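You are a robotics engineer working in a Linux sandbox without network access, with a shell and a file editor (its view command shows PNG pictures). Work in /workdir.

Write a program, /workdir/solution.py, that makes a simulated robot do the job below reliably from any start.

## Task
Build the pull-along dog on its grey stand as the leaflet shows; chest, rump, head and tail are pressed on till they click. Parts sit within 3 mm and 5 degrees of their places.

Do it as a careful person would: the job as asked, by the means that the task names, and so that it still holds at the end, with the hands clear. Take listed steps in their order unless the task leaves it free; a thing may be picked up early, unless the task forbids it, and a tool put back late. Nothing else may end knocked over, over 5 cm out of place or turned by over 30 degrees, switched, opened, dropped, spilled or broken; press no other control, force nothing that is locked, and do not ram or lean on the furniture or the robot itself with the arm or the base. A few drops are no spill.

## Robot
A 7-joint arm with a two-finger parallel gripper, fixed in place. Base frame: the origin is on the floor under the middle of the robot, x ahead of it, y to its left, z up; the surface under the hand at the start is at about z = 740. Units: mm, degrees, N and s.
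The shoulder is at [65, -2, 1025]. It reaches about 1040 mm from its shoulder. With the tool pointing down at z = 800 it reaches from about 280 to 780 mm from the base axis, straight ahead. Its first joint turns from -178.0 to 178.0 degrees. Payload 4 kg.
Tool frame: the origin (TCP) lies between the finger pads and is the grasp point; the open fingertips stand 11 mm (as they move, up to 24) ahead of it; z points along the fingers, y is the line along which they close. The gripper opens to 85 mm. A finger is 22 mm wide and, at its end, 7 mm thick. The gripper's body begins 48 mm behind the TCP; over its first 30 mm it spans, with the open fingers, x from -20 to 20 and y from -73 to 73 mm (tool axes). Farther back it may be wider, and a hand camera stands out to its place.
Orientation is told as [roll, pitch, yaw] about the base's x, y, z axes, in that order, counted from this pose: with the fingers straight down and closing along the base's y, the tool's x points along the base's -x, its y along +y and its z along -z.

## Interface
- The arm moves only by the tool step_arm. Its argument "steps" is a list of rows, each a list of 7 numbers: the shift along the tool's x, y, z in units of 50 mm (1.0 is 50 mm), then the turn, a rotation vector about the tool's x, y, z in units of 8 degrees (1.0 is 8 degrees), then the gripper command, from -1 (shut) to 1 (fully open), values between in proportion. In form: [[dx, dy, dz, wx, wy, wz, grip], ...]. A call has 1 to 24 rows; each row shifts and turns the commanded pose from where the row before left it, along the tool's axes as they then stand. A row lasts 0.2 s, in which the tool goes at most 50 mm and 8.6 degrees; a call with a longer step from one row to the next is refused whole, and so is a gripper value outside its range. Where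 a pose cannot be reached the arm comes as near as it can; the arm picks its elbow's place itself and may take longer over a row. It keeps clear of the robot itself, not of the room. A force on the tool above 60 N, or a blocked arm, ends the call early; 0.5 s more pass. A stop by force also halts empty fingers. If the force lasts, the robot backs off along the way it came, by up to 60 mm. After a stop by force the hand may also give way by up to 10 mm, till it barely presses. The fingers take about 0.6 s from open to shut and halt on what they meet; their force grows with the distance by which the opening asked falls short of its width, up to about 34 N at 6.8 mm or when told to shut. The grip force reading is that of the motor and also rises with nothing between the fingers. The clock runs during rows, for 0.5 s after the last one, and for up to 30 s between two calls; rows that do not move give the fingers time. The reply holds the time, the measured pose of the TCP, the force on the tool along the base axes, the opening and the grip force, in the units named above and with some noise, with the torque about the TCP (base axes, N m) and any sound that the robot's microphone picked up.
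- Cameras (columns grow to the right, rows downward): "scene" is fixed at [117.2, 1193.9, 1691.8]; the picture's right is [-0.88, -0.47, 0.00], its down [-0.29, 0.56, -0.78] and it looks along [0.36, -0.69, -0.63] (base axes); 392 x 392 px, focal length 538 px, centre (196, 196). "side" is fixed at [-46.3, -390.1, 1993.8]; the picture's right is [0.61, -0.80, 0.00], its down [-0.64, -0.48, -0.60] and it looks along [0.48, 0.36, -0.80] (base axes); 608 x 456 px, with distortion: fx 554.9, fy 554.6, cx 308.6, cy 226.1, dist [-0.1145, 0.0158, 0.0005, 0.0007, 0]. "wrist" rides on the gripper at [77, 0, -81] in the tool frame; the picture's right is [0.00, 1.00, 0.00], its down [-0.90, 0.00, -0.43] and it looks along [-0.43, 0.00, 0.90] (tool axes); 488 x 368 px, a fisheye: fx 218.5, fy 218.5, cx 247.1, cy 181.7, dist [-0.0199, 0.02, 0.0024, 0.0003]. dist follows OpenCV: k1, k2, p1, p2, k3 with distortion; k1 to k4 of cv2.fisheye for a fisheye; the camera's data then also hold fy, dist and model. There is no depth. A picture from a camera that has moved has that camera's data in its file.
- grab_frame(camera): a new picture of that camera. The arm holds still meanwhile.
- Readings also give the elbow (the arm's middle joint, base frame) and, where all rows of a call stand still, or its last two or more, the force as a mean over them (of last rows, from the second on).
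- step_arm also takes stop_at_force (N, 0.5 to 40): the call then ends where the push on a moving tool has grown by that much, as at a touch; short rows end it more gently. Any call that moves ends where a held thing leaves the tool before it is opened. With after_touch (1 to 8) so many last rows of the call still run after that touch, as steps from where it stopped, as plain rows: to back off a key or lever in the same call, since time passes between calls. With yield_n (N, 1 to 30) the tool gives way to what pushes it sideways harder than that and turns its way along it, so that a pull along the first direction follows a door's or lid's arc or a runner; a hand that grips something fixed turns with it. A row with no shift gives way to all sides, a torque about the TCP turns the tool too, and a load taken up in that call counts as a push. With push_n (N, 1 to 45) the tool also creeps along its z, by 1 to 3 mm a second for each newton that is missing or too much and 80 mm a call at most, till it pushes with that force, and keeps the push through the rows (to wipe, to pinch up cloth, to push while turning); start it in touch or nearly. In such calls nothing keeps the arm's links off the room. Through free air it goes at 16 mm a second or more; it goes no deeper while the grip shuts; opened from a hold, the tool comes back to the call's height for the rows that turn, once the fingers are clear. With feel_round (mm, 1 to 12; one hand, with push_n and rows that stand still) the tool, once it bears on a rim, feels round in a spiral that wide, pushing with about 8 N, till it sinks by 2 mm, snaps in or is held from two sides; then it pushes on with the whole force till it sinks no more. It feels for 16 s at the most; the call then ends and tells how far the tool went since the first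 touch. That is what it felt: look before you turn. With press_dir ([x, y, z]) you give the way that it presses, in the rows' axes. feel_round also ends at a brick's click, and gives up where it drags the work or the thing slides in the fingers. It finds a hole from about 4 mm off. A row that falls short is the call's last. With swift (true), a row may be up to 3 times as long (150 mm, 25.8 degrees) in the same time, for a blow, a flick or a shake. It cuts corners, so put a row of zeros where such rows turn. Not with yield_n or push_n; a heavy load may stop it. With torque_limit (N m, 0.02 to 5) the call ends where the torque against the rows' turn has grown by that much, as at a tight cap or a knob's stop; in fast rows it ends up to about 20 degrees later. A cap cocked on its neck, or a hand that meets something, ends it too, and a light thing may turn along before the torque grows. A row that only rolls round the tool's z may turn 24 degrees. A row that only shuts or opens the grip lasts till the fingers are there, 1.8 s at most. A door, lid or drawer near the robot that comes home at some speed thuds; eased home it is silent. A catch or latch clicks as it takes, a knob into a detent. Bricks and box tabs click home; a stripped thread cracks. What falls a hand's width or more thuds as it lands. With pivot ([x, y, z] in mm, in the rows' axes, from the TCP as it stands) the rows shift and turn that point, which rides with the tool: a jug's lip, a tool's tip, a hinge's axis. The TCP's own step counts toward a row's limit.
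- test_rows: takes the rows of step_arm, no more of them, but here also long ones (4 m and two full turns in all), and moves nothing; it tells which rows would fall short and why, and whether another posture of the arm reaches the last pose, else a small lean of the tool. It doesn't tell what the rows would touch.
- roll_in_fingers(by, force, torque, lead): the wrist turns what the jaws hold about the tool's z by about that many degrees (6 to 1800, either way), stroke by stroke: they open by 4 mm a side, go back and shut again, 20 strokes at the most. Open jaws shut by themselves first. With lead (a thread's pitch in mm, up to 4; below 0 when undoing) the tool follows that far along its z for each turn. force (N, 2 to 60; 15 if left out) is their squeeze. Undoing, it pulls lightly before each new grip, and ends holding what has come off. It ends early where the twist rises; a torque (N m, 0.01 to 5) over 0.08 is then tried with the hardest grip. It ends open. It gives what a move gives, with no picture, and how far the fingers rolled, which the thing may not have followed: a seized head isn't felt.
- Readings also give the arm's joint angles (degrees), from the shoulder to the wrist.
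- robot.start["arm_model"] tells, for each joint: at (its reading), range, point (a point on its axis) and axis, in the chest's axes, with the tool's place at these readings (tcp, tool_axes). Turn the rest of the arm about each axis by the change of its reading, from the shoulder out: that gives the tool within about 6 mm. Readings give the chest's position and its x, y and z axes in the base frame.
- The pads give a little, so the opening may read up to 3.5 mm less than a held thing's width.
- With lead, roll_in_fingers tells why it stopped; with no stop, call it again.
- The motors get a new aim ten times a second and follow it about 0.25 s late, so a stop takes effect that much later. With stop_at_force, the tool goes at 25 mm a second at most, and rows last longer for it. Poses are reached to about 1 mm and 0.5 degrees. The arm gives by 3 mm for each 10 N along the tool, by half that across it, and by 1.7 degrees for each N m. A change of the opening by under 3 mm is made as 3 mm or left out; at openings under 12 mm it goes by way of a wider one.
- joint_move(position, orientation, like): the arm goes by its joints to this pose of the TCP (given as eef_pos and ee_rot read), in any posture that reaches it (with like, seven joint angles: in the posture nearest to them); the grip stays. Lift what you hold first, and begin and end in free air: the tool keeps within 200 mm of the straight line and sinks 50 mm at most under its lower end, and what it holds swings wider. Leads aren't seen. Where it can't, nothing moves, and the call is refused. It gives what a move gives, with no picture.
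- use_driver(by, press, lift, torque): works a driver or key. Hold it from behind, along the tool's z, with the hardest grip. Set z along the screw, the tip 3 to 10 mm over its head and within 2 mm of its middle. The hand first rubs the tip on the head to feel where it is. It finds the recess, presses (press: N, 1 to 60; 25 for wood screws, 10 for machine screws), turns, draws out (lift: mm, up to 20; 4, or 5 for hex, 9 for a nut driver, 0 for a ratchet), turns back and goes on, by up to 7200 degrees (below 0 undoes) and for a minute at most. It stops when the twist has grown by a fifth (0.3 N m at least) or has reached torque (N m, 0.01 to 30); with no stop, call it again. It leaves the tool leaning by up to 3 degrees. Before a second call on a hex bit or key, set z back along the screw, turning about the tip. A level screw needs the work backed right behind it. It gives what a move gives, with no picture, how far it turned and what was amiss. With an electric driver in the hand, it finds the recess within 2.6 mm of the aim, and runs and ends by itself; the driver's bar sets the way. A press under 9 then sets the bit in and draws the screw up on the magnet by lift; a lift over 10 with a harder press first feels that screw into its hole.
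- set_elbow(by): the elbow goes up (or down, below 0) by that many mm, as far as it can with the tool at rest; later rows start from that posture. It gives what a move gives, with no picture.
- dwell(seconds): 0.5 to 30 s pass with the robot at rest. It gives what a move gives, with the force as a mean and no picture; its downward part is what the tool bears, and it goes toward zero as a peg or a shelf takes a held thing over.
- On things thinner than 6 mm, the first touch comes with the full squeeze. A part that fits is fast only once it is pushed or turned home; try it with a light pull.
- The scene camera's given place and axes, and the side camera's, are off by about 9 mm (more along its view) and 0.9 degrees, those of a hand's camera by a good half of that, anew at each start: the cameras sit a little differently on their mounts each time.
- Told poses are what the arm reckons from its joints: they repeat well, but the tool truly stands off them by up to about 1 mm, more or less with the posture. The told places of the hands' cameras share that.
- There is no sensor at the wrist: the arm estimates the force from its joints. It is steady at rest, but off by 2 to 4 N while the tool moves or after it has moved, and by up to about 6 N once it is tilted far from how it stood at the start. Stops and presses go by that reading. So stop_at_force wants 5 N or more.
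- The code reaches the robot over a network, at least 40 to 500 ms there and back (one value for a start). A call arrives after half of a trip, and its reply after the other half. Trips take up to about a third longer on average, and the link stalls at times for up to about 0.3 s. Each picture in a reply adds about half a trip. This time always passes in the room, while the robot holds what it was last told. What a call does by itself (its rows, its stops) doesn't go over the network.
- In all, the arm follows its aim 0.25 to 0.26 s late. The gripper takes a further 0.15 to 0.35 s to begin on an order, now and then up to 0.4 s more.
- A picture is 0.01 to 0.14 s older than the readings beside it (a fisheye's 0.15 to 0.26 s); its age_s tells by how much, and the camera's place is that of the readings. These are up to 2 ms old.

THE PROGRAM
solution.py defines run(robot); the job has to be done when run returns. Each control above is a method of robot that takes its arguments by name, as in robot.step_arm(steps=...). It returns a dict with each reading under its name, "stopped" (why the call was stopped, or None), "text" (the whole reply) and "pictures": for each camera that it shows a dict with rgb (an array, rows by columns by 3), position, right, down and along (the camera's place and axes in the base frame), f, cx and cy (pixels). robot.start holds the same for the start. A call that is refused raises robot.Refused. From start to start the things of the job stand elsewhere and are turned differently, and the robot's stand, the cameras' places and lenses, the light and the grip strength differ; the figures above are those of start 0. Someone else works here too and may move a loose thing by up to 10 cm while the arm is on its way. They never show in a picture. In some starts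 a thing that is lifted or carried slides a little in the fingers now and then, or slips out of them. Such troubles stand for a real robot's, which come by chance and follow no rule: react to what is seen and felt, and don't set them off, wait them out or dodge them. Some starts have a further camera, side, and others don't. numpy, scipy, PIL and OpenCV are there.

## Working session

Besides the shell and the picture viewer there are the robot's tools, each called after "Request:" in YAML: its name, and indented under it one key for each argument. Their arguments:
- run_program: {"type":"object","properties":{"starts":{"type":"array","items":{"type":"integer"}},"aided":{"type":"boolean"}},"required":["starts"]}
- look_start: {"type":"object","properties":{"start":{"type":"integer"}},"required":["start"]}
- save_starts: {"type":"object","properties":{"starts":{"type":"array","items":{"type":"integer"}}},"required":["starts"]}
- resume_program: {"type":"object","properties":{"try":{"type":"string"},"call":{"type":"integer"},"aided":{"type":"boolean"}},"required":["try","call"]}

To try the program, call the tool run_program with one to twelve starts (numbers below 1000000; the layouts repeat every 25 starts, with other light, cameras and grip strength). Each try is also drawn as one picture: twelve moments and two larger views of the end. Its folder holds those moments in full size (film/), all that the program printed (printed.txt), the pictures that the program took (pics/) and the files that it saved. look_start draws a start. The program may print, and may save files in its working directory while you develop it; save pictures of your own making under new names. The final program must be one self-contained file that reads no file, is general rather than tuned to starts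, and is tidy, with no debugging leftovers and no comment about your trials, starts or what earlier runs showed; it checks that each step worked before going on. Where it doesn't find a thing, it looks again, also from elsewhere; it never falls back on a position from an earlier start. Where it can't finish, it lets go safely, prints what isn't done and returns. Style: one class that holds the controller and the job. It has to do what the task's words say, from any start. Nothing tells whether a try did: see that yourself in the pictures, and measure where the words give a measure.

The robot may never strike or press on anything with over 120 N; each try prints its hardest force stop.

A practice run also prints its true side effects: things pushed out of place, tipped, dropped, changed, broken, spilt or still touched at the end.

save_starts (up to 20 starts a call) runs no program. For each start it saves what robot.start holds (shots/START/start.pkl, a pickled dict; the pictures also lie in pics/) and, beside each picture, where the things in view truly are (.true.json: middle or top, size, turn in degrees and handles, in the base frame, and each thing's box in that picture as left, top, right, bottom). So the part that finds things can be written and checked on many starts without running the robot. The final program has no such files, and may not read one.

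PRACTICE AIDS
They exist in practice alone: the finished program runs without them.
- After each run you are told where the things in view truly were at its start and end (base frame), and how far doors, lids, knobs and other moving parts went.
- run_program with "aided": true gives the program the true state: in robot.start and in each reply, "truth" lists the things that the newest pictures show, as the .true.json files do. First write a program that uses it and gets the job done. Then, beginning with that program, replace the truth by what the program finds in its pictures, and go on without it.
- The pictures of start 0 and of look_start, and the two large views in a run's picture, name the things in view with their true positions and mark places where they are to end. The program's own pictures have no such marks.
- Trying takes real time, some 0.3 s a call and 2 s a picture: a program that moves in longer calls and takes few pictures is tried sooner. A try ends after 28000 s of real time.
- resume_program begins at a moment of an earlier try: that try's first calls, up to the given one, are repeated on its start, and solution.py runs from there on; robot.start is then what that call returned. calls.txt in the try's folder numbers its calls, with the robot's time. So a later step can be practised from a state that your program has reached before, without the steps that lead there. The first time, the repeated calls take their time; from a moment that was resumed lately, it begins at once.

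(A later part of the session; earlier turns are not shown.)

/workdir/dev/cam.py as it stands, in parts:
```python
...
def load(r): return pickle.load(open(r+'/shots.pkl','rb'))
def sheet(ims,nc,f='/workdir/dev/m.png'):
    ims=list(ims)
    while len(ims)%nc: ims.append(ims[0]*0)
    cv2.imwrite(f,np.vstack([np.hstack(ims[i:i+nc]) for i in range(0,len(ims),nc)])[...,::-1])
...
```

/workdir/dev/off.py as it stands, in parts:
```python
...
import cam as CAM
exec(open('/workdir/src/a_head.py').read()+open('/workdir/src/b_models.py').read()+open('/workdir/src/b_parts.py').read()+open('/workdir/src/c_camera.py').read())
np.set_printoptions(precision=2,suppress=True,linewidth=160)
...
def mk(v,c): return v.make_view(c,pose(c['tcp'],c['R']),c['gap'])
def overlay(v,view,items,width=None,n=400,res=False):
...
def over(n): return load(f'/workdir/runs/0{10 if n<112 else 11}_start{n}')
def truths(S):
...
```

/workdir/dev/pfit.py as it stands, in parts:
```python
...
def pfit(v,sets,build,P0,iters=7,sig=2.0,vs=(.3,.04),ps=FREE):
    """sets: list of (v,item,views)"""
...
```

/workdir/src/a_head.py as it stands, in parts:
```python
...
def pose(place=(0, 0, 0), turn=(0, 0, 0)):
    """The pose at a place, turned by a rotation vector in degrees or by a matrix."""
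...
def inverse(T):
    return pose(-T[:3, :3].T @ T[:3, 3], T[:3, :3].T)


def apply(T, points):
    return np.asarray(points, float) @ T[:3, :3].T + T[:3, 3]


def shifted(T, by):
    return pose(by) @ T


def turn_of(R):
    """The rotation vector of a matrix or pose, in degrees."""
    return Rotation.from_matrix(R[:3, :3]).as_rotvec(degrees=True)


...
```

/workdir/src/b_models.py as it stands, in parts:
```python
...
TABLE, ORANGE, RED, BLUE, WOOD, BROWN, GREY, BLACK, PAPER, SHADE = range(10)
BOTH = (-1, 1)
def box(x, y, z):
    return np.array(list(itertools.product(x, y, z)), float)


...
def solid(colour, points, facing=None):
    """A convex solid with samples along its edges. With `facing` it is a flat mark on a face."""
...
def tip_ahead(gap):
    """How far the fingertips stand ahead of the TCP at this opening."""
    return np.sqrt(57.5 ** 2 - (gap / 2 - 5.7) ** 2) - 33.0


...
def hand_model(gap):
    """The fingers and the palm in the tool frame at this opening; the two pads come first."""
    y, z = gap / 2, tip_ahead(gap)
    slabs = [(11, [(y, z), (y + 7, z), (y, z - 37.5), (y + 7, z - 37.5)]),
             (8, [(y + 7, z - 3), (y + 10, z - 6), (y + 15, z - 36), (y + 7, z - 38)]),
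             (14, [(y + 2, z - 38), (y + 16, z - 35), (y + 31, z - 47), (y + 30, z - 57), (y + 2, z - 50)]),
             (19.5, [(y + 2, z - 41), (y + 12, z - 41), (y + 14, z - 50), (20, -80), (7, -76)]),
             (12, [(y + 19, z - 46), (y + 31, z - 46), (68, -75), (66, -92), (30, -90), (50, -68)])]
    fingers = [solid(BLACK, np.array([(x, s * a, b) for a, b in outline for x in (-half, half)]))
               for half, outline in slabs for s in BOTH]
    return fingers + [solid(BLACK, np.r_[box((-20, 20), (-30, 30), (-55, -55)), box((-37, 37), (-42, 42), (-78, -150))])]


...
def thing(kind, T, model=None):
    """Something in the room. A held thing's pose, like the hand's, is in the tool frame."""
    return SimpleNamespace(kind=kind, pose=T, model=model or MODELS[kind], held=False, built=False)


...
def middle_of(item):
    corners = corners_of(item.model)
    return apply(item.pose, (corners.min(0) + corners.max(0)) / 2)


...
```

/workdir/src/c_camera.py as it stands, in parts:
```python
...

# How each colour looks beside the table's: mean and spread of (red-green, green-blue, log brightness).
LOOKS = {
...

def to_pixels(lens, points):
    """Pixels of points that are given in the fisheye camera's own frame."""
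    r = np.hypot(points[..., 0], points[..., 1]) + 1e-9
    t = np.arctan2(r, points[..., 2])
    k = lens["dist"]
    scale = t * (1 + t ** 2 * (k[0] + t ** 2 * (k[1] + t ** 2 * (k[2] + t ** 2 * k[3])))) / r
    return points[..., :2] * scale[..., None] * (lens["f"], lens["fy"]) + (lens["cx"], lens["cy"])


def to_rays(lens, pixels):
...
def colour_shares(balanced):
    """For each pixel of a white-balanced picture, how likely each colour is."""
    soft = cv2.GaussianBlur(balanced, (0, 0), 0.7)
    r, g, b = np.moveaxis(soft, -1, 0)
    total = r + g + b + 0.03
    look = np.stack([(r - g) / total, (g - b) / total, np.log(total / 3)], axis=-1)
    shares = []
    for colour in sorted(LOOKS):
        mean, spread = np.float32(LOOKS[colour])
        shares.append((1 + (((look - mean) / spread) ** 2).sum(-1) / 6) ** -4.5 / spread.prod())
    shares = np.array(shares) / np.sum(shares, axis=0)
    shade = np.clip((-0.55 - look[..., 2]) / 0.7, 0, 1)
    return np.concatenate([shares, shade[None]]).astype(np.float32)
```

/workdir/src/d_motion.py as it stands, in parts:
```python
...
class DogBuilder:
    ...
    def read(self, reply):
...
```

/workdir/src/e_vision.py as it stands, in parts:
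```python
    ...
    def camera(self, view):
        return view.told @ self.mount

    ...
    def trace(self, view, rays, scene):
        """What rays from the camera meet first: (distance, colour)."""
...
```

View /workdir/dev/m.png

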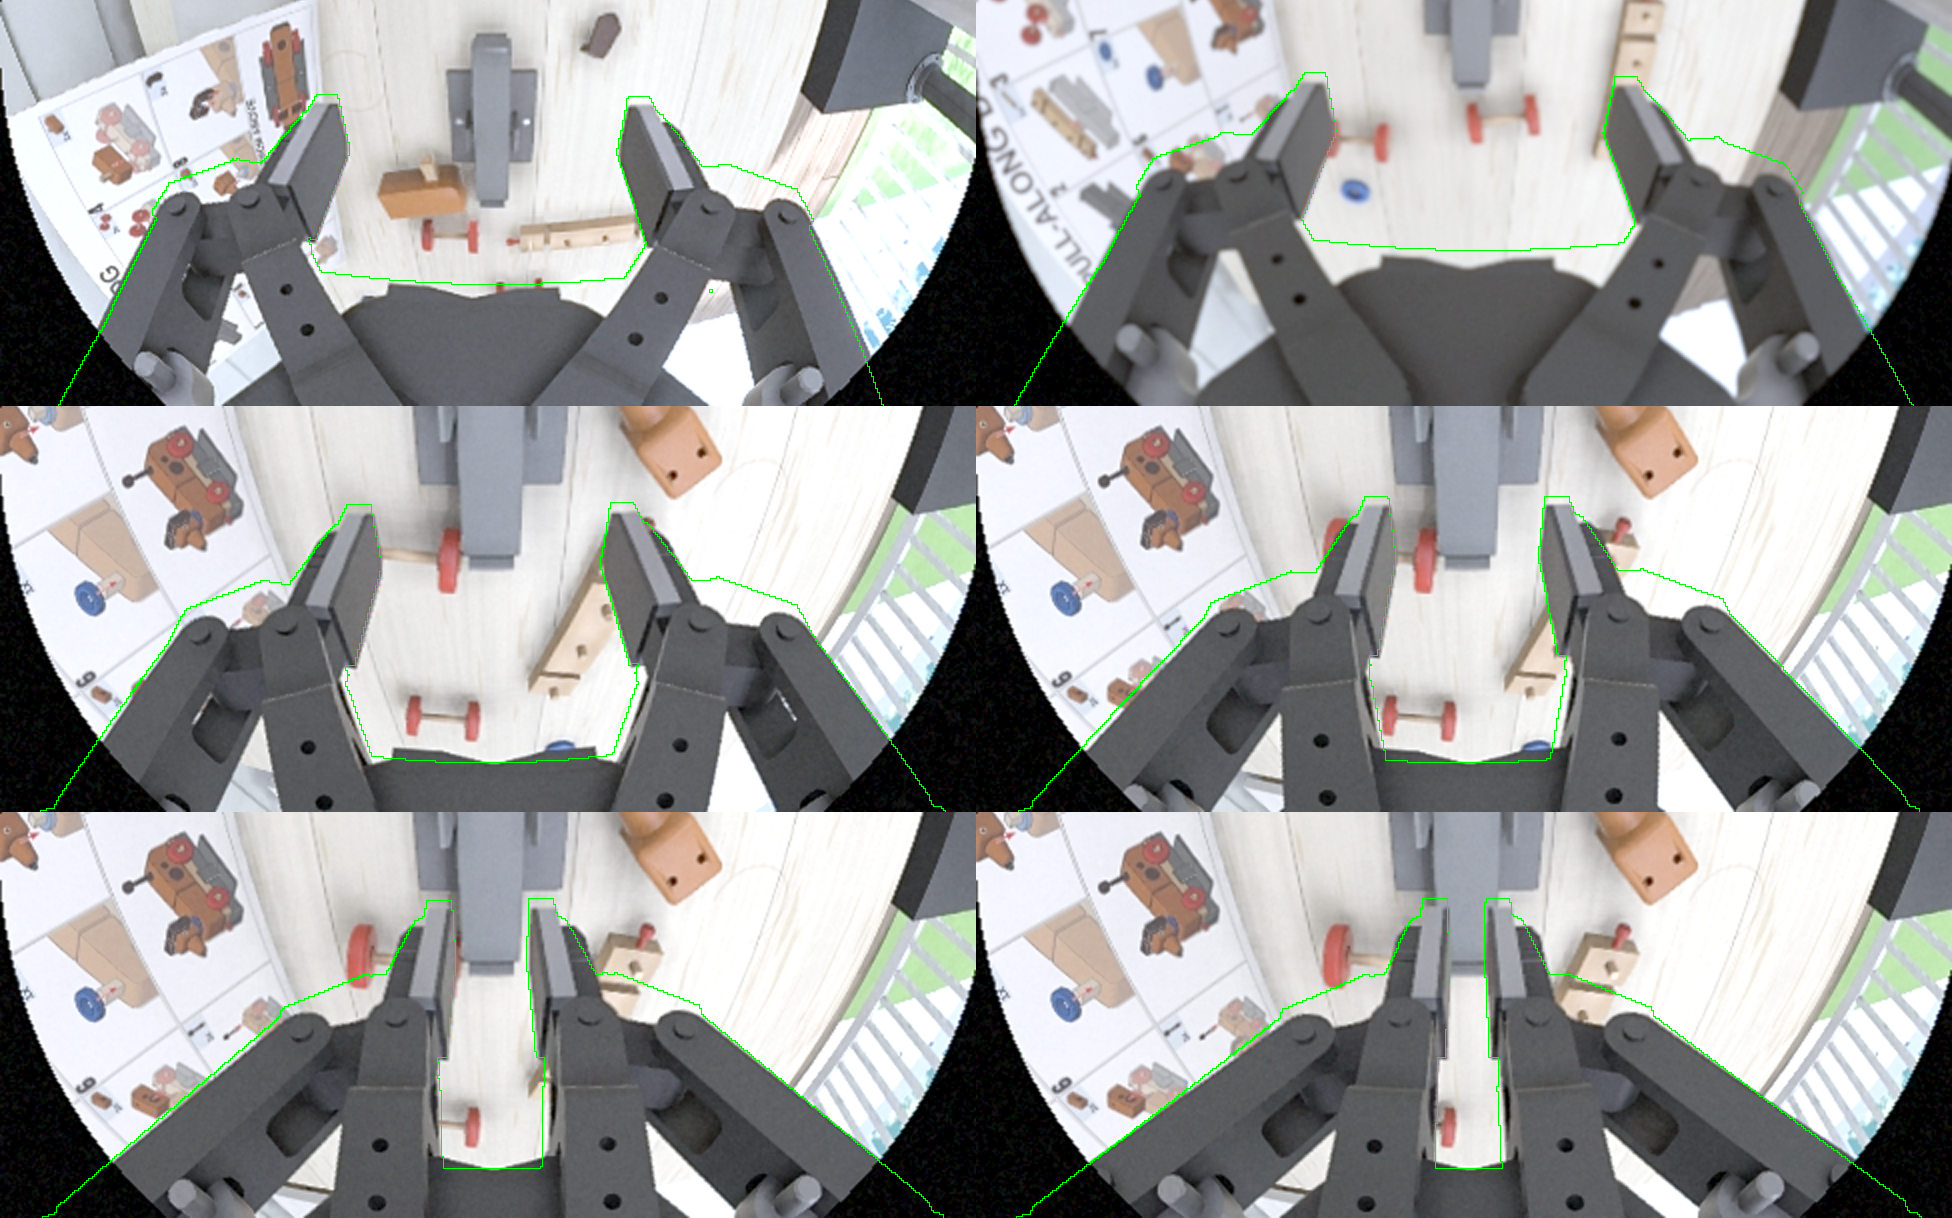

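```bash
cd /workdir && cat > dev/t6.py <<'E'
exec(open('/workdir/dev/off.py').read())
from scipy.optimize import least_squares
cal=pickle.load(open('/workdir/dev/cal.pkl','rb'))
S=load('/workdir/runs/007_start9');x=np.load('/workdir/dev/ba9.npy')
ims=[]
def draw(v,c,s):
    w=mk(v,c);y=c['gap']/2;z=tip_ahead(c['gap'])
    P=box((-11,11),(s*y,s*(y+7)),(z,z-37.5));px=to_pixels(w.lens,apply(inverse(v.camera(w))@w.tool,P))
    m=(px.min(0)+px.max(0))/2;k=5.;M=np.array([[k,0,240-k*m[0]],[0,k,280-k*m[1]]])
    im=cv2.warpAffine((255*np.clip(w.image*.9,0,1)**.6).astype(np.uint8),M,(480,560),flags=cv2.INTER_CUBIC)
    for p in px: cv2.circle(im,tuple((M@np.r_[p,1]).round().astype(int).tolist()),3,(255,0,0),-1)
    return im
v=V();v.all=[];v.mount=pose(x[:3],x[3:6])
ims+=[draw(v,S[i],s) for i in (1,6) for s in (-1,1)]
for n in (100,122):
    v.mount=cal[n][0];ims+=[draw(v,over(n)[2],s) for s in (-1,1)]
sheet(ims,4)
E
python dev/t6.py
```

```text
(no output)
```

View /workdir/dev/m.png

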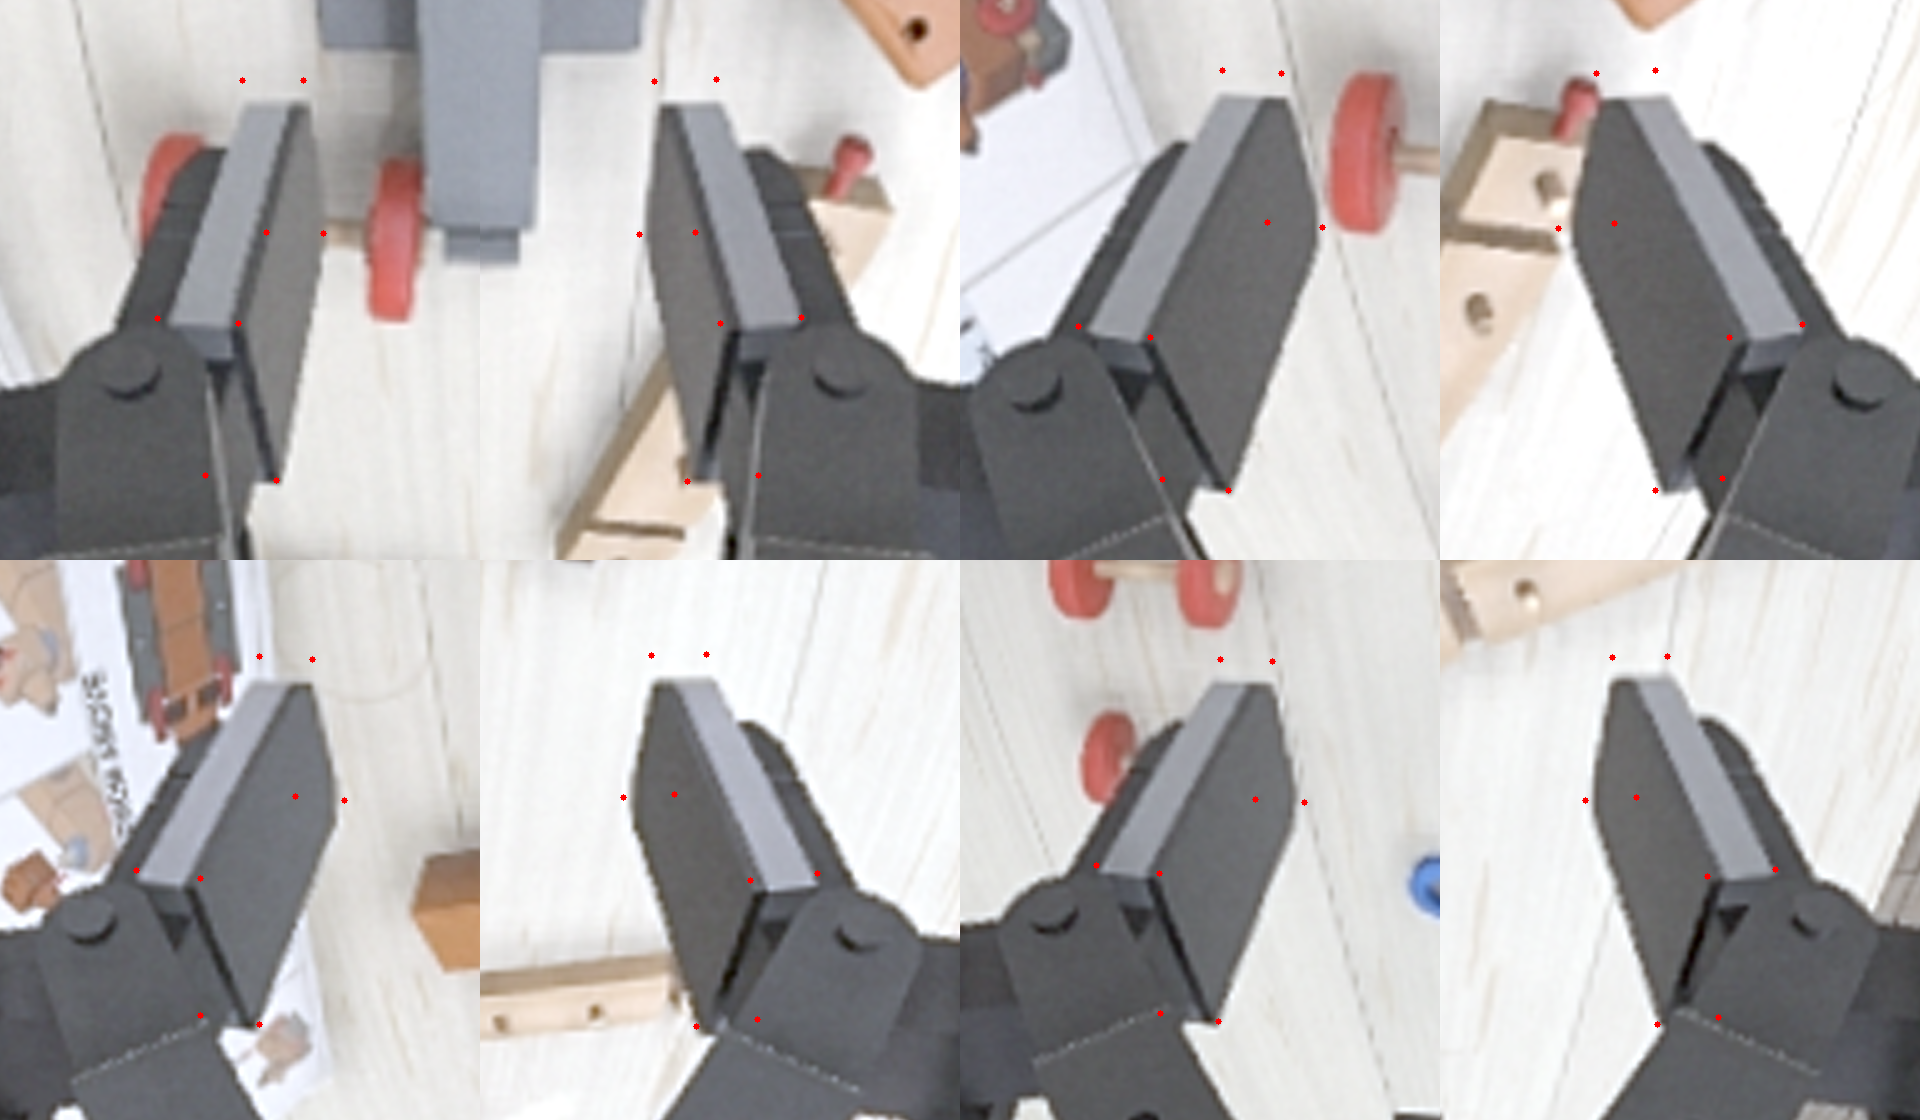

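```bash
cd /workdir && cat > dev/t7.py <<'E'
exec(open('/workdir/dev/pfit.py').read().split("if __name__")[0])
cal=pickle.load(open('/workdir/dev/cal.pkl','rb'))
sets=[]
for n in range(100,124):
    S=over(n);v=V();v.mount=cal[n][0];T=truths(S)
    v.all=[x for x in map(truth_pose,T) if x]+[thing('stand',cal[n][1])];st=v.all[-1]
    W=[mk(v,c) for c in S]
    good=[it for it in v.all if it.kind not in('ear','tail')]
    for w in W: w.hand.model=[solid(BLACK,box((0,2),(0,2),(-500,-498)))]*2+w.hand.model
    st.pose=pose((round(st.pose[0,3]/50)*50,round((st.pose[1,3]+5)/50)*50-5,740),90*Z)
    q=v.fit(W,[([it],np.array([1,1,.1,.1,.1,1])*(.1 if it is st else .3)) for it in good],reaches=(3,2,1.5),mount=np.array([5,5,8,.5,.5,.5]))
    d=inverse(cal[n][0])@v.mount;print(n,d[:3,3],turn_of(d));cal[n]=(v.mount,st.pose)
    it=thing('pads',np.eye(4),[0]);it.held=True;v.all=[]
    sets.append((v,it,[mk(v,S[k]) for k in (1,)]))
pickle.dump(cal,open('/workdir/dev/cal2.pkl','wb'))
y=85.2/2;z=tip_ahead(85.2)
def pads(p):
    return [solid(BLACK,np.array([(a*h+p.dx,s*(y+b),z+c) for a in both for b in (p.dy,p.t) for h,c in ((p.w1,p.dz),(p.w,p.zc),(p.w,p.z0))])) for s in both]
pfit(None,sets,pads,dict(dx=0,w=11,w1=8.5,dz=0,zc=-4,z0=-37.5,dy=.3,t=6.8),vs=(.7,.1),iters=8)
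sheet([overlay(v,W[0],[it],n=600) for v,it,W in sets[:6]],3)
E
python dev/t7.py
```

```text
100 [ 0.69  1.27 -0.05] [ 0.13 -0.05 -0.01]
101 [ 0.99  0.1  -0.45] [ 0.   -0.12 -0.03]
102 [ 0.89 -0.02 -0.32] [ 0.01 -0.1  -0.02]
103 [ 1.05  0.34 -0.29] [ 0.04 -0.12 -0.04]
104 [-0.8   0.52 -0.37] [0.06 0.13 0.06]
105 [ 1.41 -0.35 -0.99] [ 0.   -0.15 -0.02]
106 [ 0.32  0.18 -0.08] [ 0.03 -0.03 -0.01]
107 [ 0.67  0.99 -0.05] [ 0.1  -0.06 -0.04]
108 [ 2.34  0.92 -0.1 ] [ 0.09 -0.26 -0.12]
109 [ 0.91  0.1  -0.15] [ 0.01 -0.11 -0.04]
110 [ 2.07  0.62 -0.04] [ 0.07 -0.2  -0.05]
111 [ 1.58  0.55 -0.27] [ 0.06 -0.15 -0.05]
112 [ 1.27 -0.36 -0.12] [-0.03 -0.13 -0.04]
113 [ 0.7   0.38 -0.14] [ 0.04 -0.06 -0.02]
114 [1.65 0.35 0.09] [ 0.03 -0.17 -0.08]
115 [ 3.03 -0.71  0.23] [-0.07 -0.35 -0.14]
116 [1.47 1.08 0.08] [ 0.11 -0.11 -0.03]
117 [ 2.1   0.75 -0.34] [ 0.06 -0.25 -0.1 ]
118 [-0.62  0.7  -0.  ] [0.08 0.1  0.03]
119 [ 1.26 -0.19 -0.1 ] [-0.01 -0.13 -0.04]
120 [ 2.44  0.32 -0.11] [ 0.03 -0.28 -0.13]
121 [ 1.28 -0.21  0.1 ] [-0.02 -0.13 -0.06]
122 [ 1.03 -0.09 -0.04] [-0.01 -0.1  -0.03]
123 [ 0.92  0.21 -0.21] [ 0.01 -0.1  -0.04]
pads dx=-1.75(0.8) w=10.40(0.2) w1=9.14(0.1) dz=-0.13(0.9) zc=-5.64(1.1) z0=-37.77(0.6) dy=0.51(0.4) t=11.66(0.6) res 0.25 [0. 0. 0.]
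```

```bash
cd /workdir && python - <<'E'
p='src/b_models.py';s=open(p).read()
s=s.replace("""    slabs = [(11, [(y, z), (y + 7, z), (y, z - 37.5), (y + 7, z - 37.5)]),
             (8, [(y + 7, z - 3), (y + 10, z - 6), (y + 15, z - 36), (y + 7, z - 38)]),
             (14, [(y + 2, z - 38), (y + 16, z - 35), (y + 31, z - 47), (y + 30, z - 57), (y + 2, z - 50)]),
""","""    pads = [solid(BLACK, np.r_[box((-8.6, 8.6), (s * (y + 0.4), s * (y + 6.9)), (z, z)),
                               box((-10.8, 10.8), (s * (y + 0.4), s * (y + 6.9)), (z - 7, z - 37.7))]) for s in BOTH]
    slabs = [(8, [(y + 7, z - 3), (y + 11, z - 7), (y + 15, z - 36), (y + 7, z - 38)]),
             (14, [(y + 2, z - 38), (y + 16, z - 35), (y + 31, z - 47), (y + 30, z - 57), (y + 2, z - 50)]),
""")
s=s.replace("""    return fingers + [solid(BLACK, np.r_[box((-20, 20), (-30, 30), (-55, -55)), box((-37, 37), (-42, 42), (-78, -150))])]
""","""    palm = solid(BLACK, np.r_[box((-20, 20), (-30, 30), (-55, -55)), box((-37, 37), (-42, 42), (-78, -150))])
    return pads + fingers + [palm]
""")
open(p,'w').write(s)
E
cat > dev/stats2.py <<'E'
exec(open('/workdir/dev/off.py').read())
from scipy import ndimage
cal=pickle.load(open('/workdir/dev/cal2.pkl','rb'))
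def leaflet_pose(t):
    it=thing('leaflet',pose(turn=(t['yaw']+90)*Z));it.pose=shifted(it.pose,np.array(t['centre'])-middle_of(it));return it
D=[]
px=np.stack(np.meshgrid(np.arange(488),np.arange(368)),-1).reshape(-1,2).astype(float)
for n in range(100,124):
    S=over(n);v=V();v.mount=cal[n][0];T=truths(S)
    v.all=[x for x in map(truth_pose,T) if x and not(x.kind=='ear' and n in(114,115,119))]+[thing('stand',cal[n][1])]+[leaflet_pose(t) for t in T if 'leaf' in t['name']]
    for c in S:
        w=mk(v,c);cam=v.camera(w);rays=to_rays(w.lens,px)@cam[:3,:3].T
        d,col=v.trace(w,rays,v.all+[w.hand]);P=cam[:3,3]+rays*((740-cam[2,3])/np.minimum(rays[:,2],-1e-3))[:,None]
        L=apply(inverse(cal[n][1]),P);on=(np.abs(L[:,0])<600)&(np.abs(L[:,1])<350)
        col=np.where(np.isinf(d)&~on,-1,col);col[(col==BLACK)&(d>150)]=10;col[w.lit.ravel()<1]=-1;col=col.reshape(368,488)
        near=ndimage.binary_dilation((col>0)&(col!=BLACK),iterations=7)
        soft=cv2.GaussianBlur(w.image,(0,0),.7)
        for k in range(11):
            m=ndimage.binary_erosion(col==k,iterations=2 if k in(0,BLACK,PAPER) else 1)
            for kk,mm in ((k,m),) if k else ((0,m&~near),(11,m&near)):
                a=soft[mm];a=a[np.random.permutation(len(a))[:300]];D.append(np.c_[a,np.full(len(a),kk),np.full(len(a),n)])
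D=np.vstack(D);np.save('/workdir/dev/colours.npy',D)
E
python dev/stats2.py; cat > dev/stats3.py <<'E'
exec(open('/workdir/dev/off.py').read())
D=np.load('/workdir/dev/colours.npy');r,g,b=D[:,:3].T;t=r+g+b+.03;F=np.c_[(r-g)/t,(g-b)/t,np.log(t/3)];k=D[:,3].astype(int)
names='TABLE ORANGE RED BLUE WOOD BROWN GREY BLACK PAPER SHADE nose shadow'.split()
np.set_printoptions(precision=3)
for i,nm in enumerate(names):
    if (k==i).sum(): f=F[k==i];print(nm,len(f),np.percentile(f,[5,16,50,84,95],axis=0).T.ravel())
cols=[(200,200,120),(255,140,0),(255,0,0),(0,0,255),(0,200,0),(150,0,150),(0,200,200),(0,0,0),(255,150,255),(90,90,90),(0,0,0),(120,120,0)]
ims=[]
for a,bb,ra,rb in ((0,1,(-.1,.35),(-.15,.25)),(0,2,(-.1,.35),(-2,.4)),(1,2,(-.15,.25),(-2,.4))):
    im=np.full((640,640,3),255,np.uint8)
    for j in np.random.permutation(len(F))[:90000]:
        x=int((F[j,a]-ra[0])/(ra[1]-ra[0])*640);y=int((rb[1]-F[j,bb])/(rb[1]-rb[0])*640)
        if 0<=x<640 and 0<=y<640: im[y,x]=cols[k[j]]
    ims.append(im)
sheet(ims,3)
E
python dev/stats3.py
```

```text
TABLE 36000 [-0.004 -0.002  0.     0.004  0.007 -0.003 -0.002  0.001  0.005  0.009 -0.179 -0.109 -0.017  0.034  0.057]
ORANGE 27609 [ 0.09   0.13   0.159  0.184  0.192  0.051  0.068  0.095  0.121  0.129 -1.056 -0.866 -0.664 -0.505 -0.454]
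RED 22198 [ 0.178  0.236  0.32   0.374  0.395  0.004  0.013  0.023  0.034  0.042 -1.204 -1.051 -0.853 -0.728 -0.634]
BLUE 7018 [-0.116 -0.108 -0.085 -0.061 -0.044 -0.255 -0.244 -0.208 -0.16  -0.124 -0.877 -0.756 -0.631 -0.483 -0.41 ]
WOOD 35700 [ 0.038  0.041  0.05   0.062  0.071  0.031  0.037  0.051  0.064  0.07  -0.737 -0.527 -0.309 -0.196 -0.144]
BROWN 19100 [ 0.028  0.035  0.056  0.081  0.096 -0.026 -0.016  0.011  0.033  0.056 -1.488 -1.395 -1.18  -0.963 -0.869]
GREY 28649 [-0.02  -0.017 -0.013 -0.005  0.002 -0.042 -0.039 -0.034 -0.024 -0.011 -1.217 -1.028 -0.772 -0.651 -0.609]
BLACK 36000 [-0.033 -0.022 -0.009  0.003  0.013 -0.045 -0.035 -0.02  -0.001  0.013 -2.169 -1.812 -1.53  -0.69  -0.034]
PAPER 25337 [-0.011 -0.009 -0.005  0.084  0.169 -0.03  -0.027 -0.022  0.027  0.066 -1.087 -0.916 -0.112  0.022  0.059]
SHADE 10974 [-0.054 -0.008  0.066  0.11   0.189 -0.158 -0.051  0.047  0.08   0.115 -1.532 -1.235 -0.905 -0.713 -0.567]
nose 418 [ 0.004  0.013  0.044  0.09   0.116 -0.01  -0.003  0.02   0.05   0.068 -1.596 -1.488 -1.292 -1.082 -0.897]
shadow 35700 [-0.005  0.001  0.005  0.011  0.017 -0.019 -0.001  0.004  0.01   0.015 -0.506 -0.371 -0.199 -0.079 -0.019]
```

View /workdir/dev/m.png

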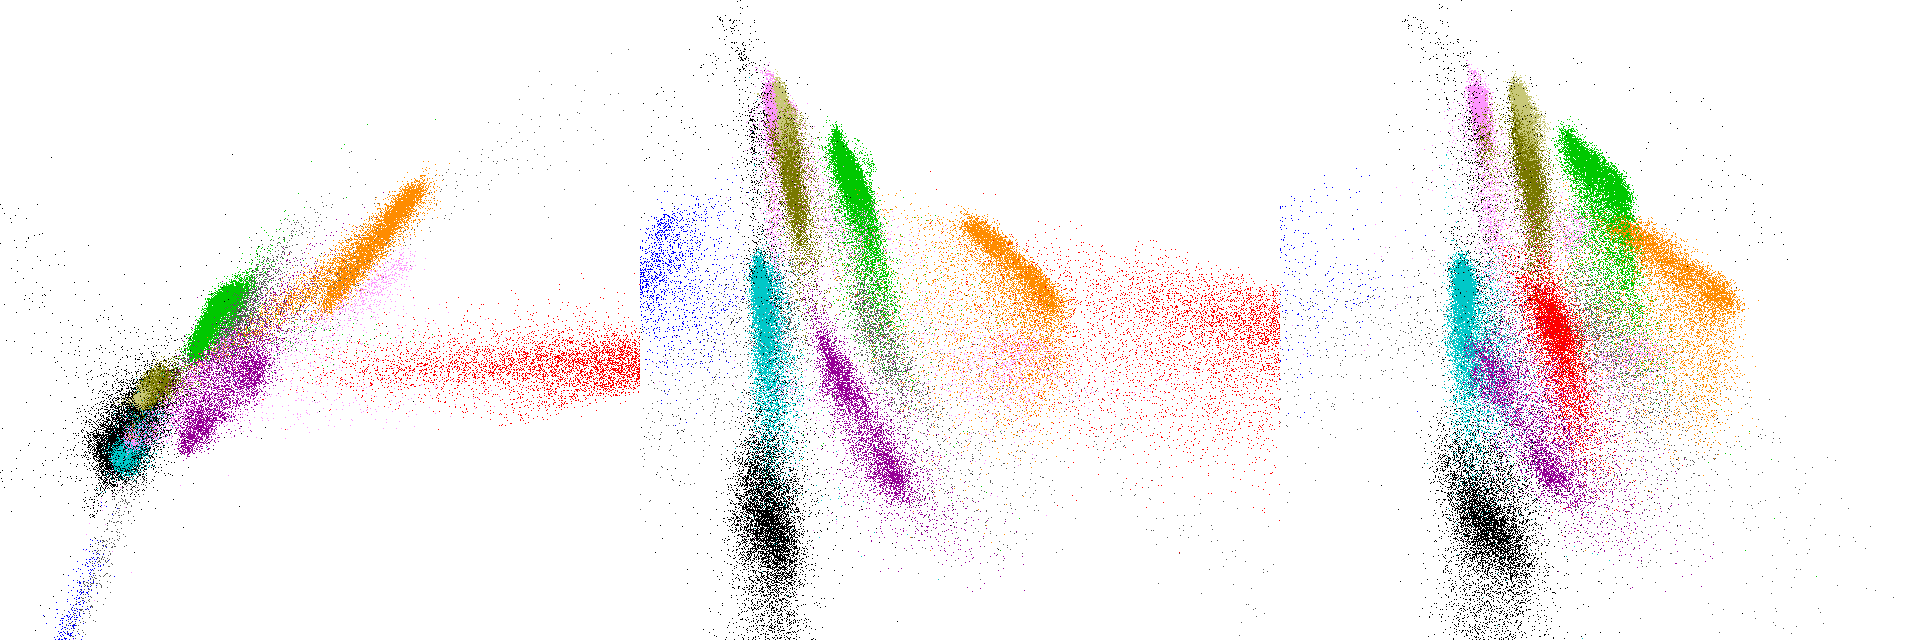

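```bash
cd /workdir && python - <<'E'
p='src/c_camera.py';s=open(p).read()
a=s.index('# How each colour');b=s.index('def to_pixels')
s=s[:a]+'''# How each colour looks beside the table's, as (red-green, green-blue, log brightness):
# its looks from full light to deep shade, and the spread round them.
LOOKS = {
    TABLE: ([(0, 0, 0.1), (0.018, 0.012, -0.8)], (0.006, 0.007, 0.12)),
    ORANGE: ([(0.115, 0.06, -0.45), (0.19, 0.125, -0.8), (0.165, 0.105, -1.3)], (0.016, 0.012, 0.15)),
    RED: ([(0.2, 0.02, -0.65), (0.38, 0.025, -0.8), (0.34, 0.03, -1.3)], (0.04, 0.014, 0.17)),
    BLUE: ([(-0.05, -0.14, -0.45), (-0.11, -0.25, -0.9)], (0.018, 0.03, 0.17)),
    WOOD: ([(0.04, 0.033, -0.15), (0.06, 0.063, -0.4), (0.075, 0.07, -1.0)], (0.007, 0.009, 0.12)),
    BROWN: ([(0.03, -0.02, -0.88), (0.085, 0.03, -1.45)], (0.011, 0.013, 0.13)),
    GREY: ([(-0.015, -0.037, -0.6), (-0.006, -0.028, -1.25)], (0.006, 0.008, 0.1)),
    BLACK: ([(-0.012, -0.025, -1.4), (0, -0.01, -2.3)], (0.016, 0.018, 0.15)),
    PAPER: ([(-0.009, -0.026, 0.1), (-0.005, -0.02, -0.35)], (0.005, 0.006, 0.1)),
}


'''+s[b:]
a=s.index('    shares = []\n');b=s.index('    shade = ')
s=s[:a]+'''    shares = []
    for colour in sorted(LOOKS):
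        looks, spread = map(np.float32, LOOKS[colour])
        least = np.inf
        for a, b in zip(looks / spread, looks[1:] / spread):
            off = look / spread - a
            off -= np.clip(off @ (b - a) / ((b - a) @ (b - a)), 0, 1)[..., None] * (b - a)
            least = np.minimum(least, np.einsum("ijk,ijk->ij", off, off))
        shares.append((1 + least / 6) ** -3 / np.sqrt(spread.prod()))
    shares = np.array(shares) / np.sum(shares, axis=0)
'''+s[b:]
open(p,'w').write(s)
E
cat > dev/t8.py <<'E'
exec(open('/workdir/dev/off.py').read())
cal=pickle.load(open('/workdir/dev/cal2.pkl','rb'))
cols=np.array([(230,230,200),(255,140,0),(255,0,0),(0,0,255),(0,200,0),(150,0,150),(0,200,200),(0,0,0),(255,150,255)],float)
ims=[]
for n,i in ((100,2),(110,1),(118,2),(114,2),(104,3),(119,3)):
    v=V();v.all=[];v.mount=cal[n][0];t=time.time();w=mk(v,over(n)[i]);print(time.time()-t)
    ims+=[w.lens['rgb'][:300],np.einsum('kij,kc->ijc',w.shares[:9],cols).astype(np.uint8)[:300]]
sheet(ims,4)
E
python dev/t8.py
```

```text
0.14257574081420898
0.09794163703918457
0.12238240242004395
0.10342168807983398
0.0825042724609375
0.0800471305847168
```

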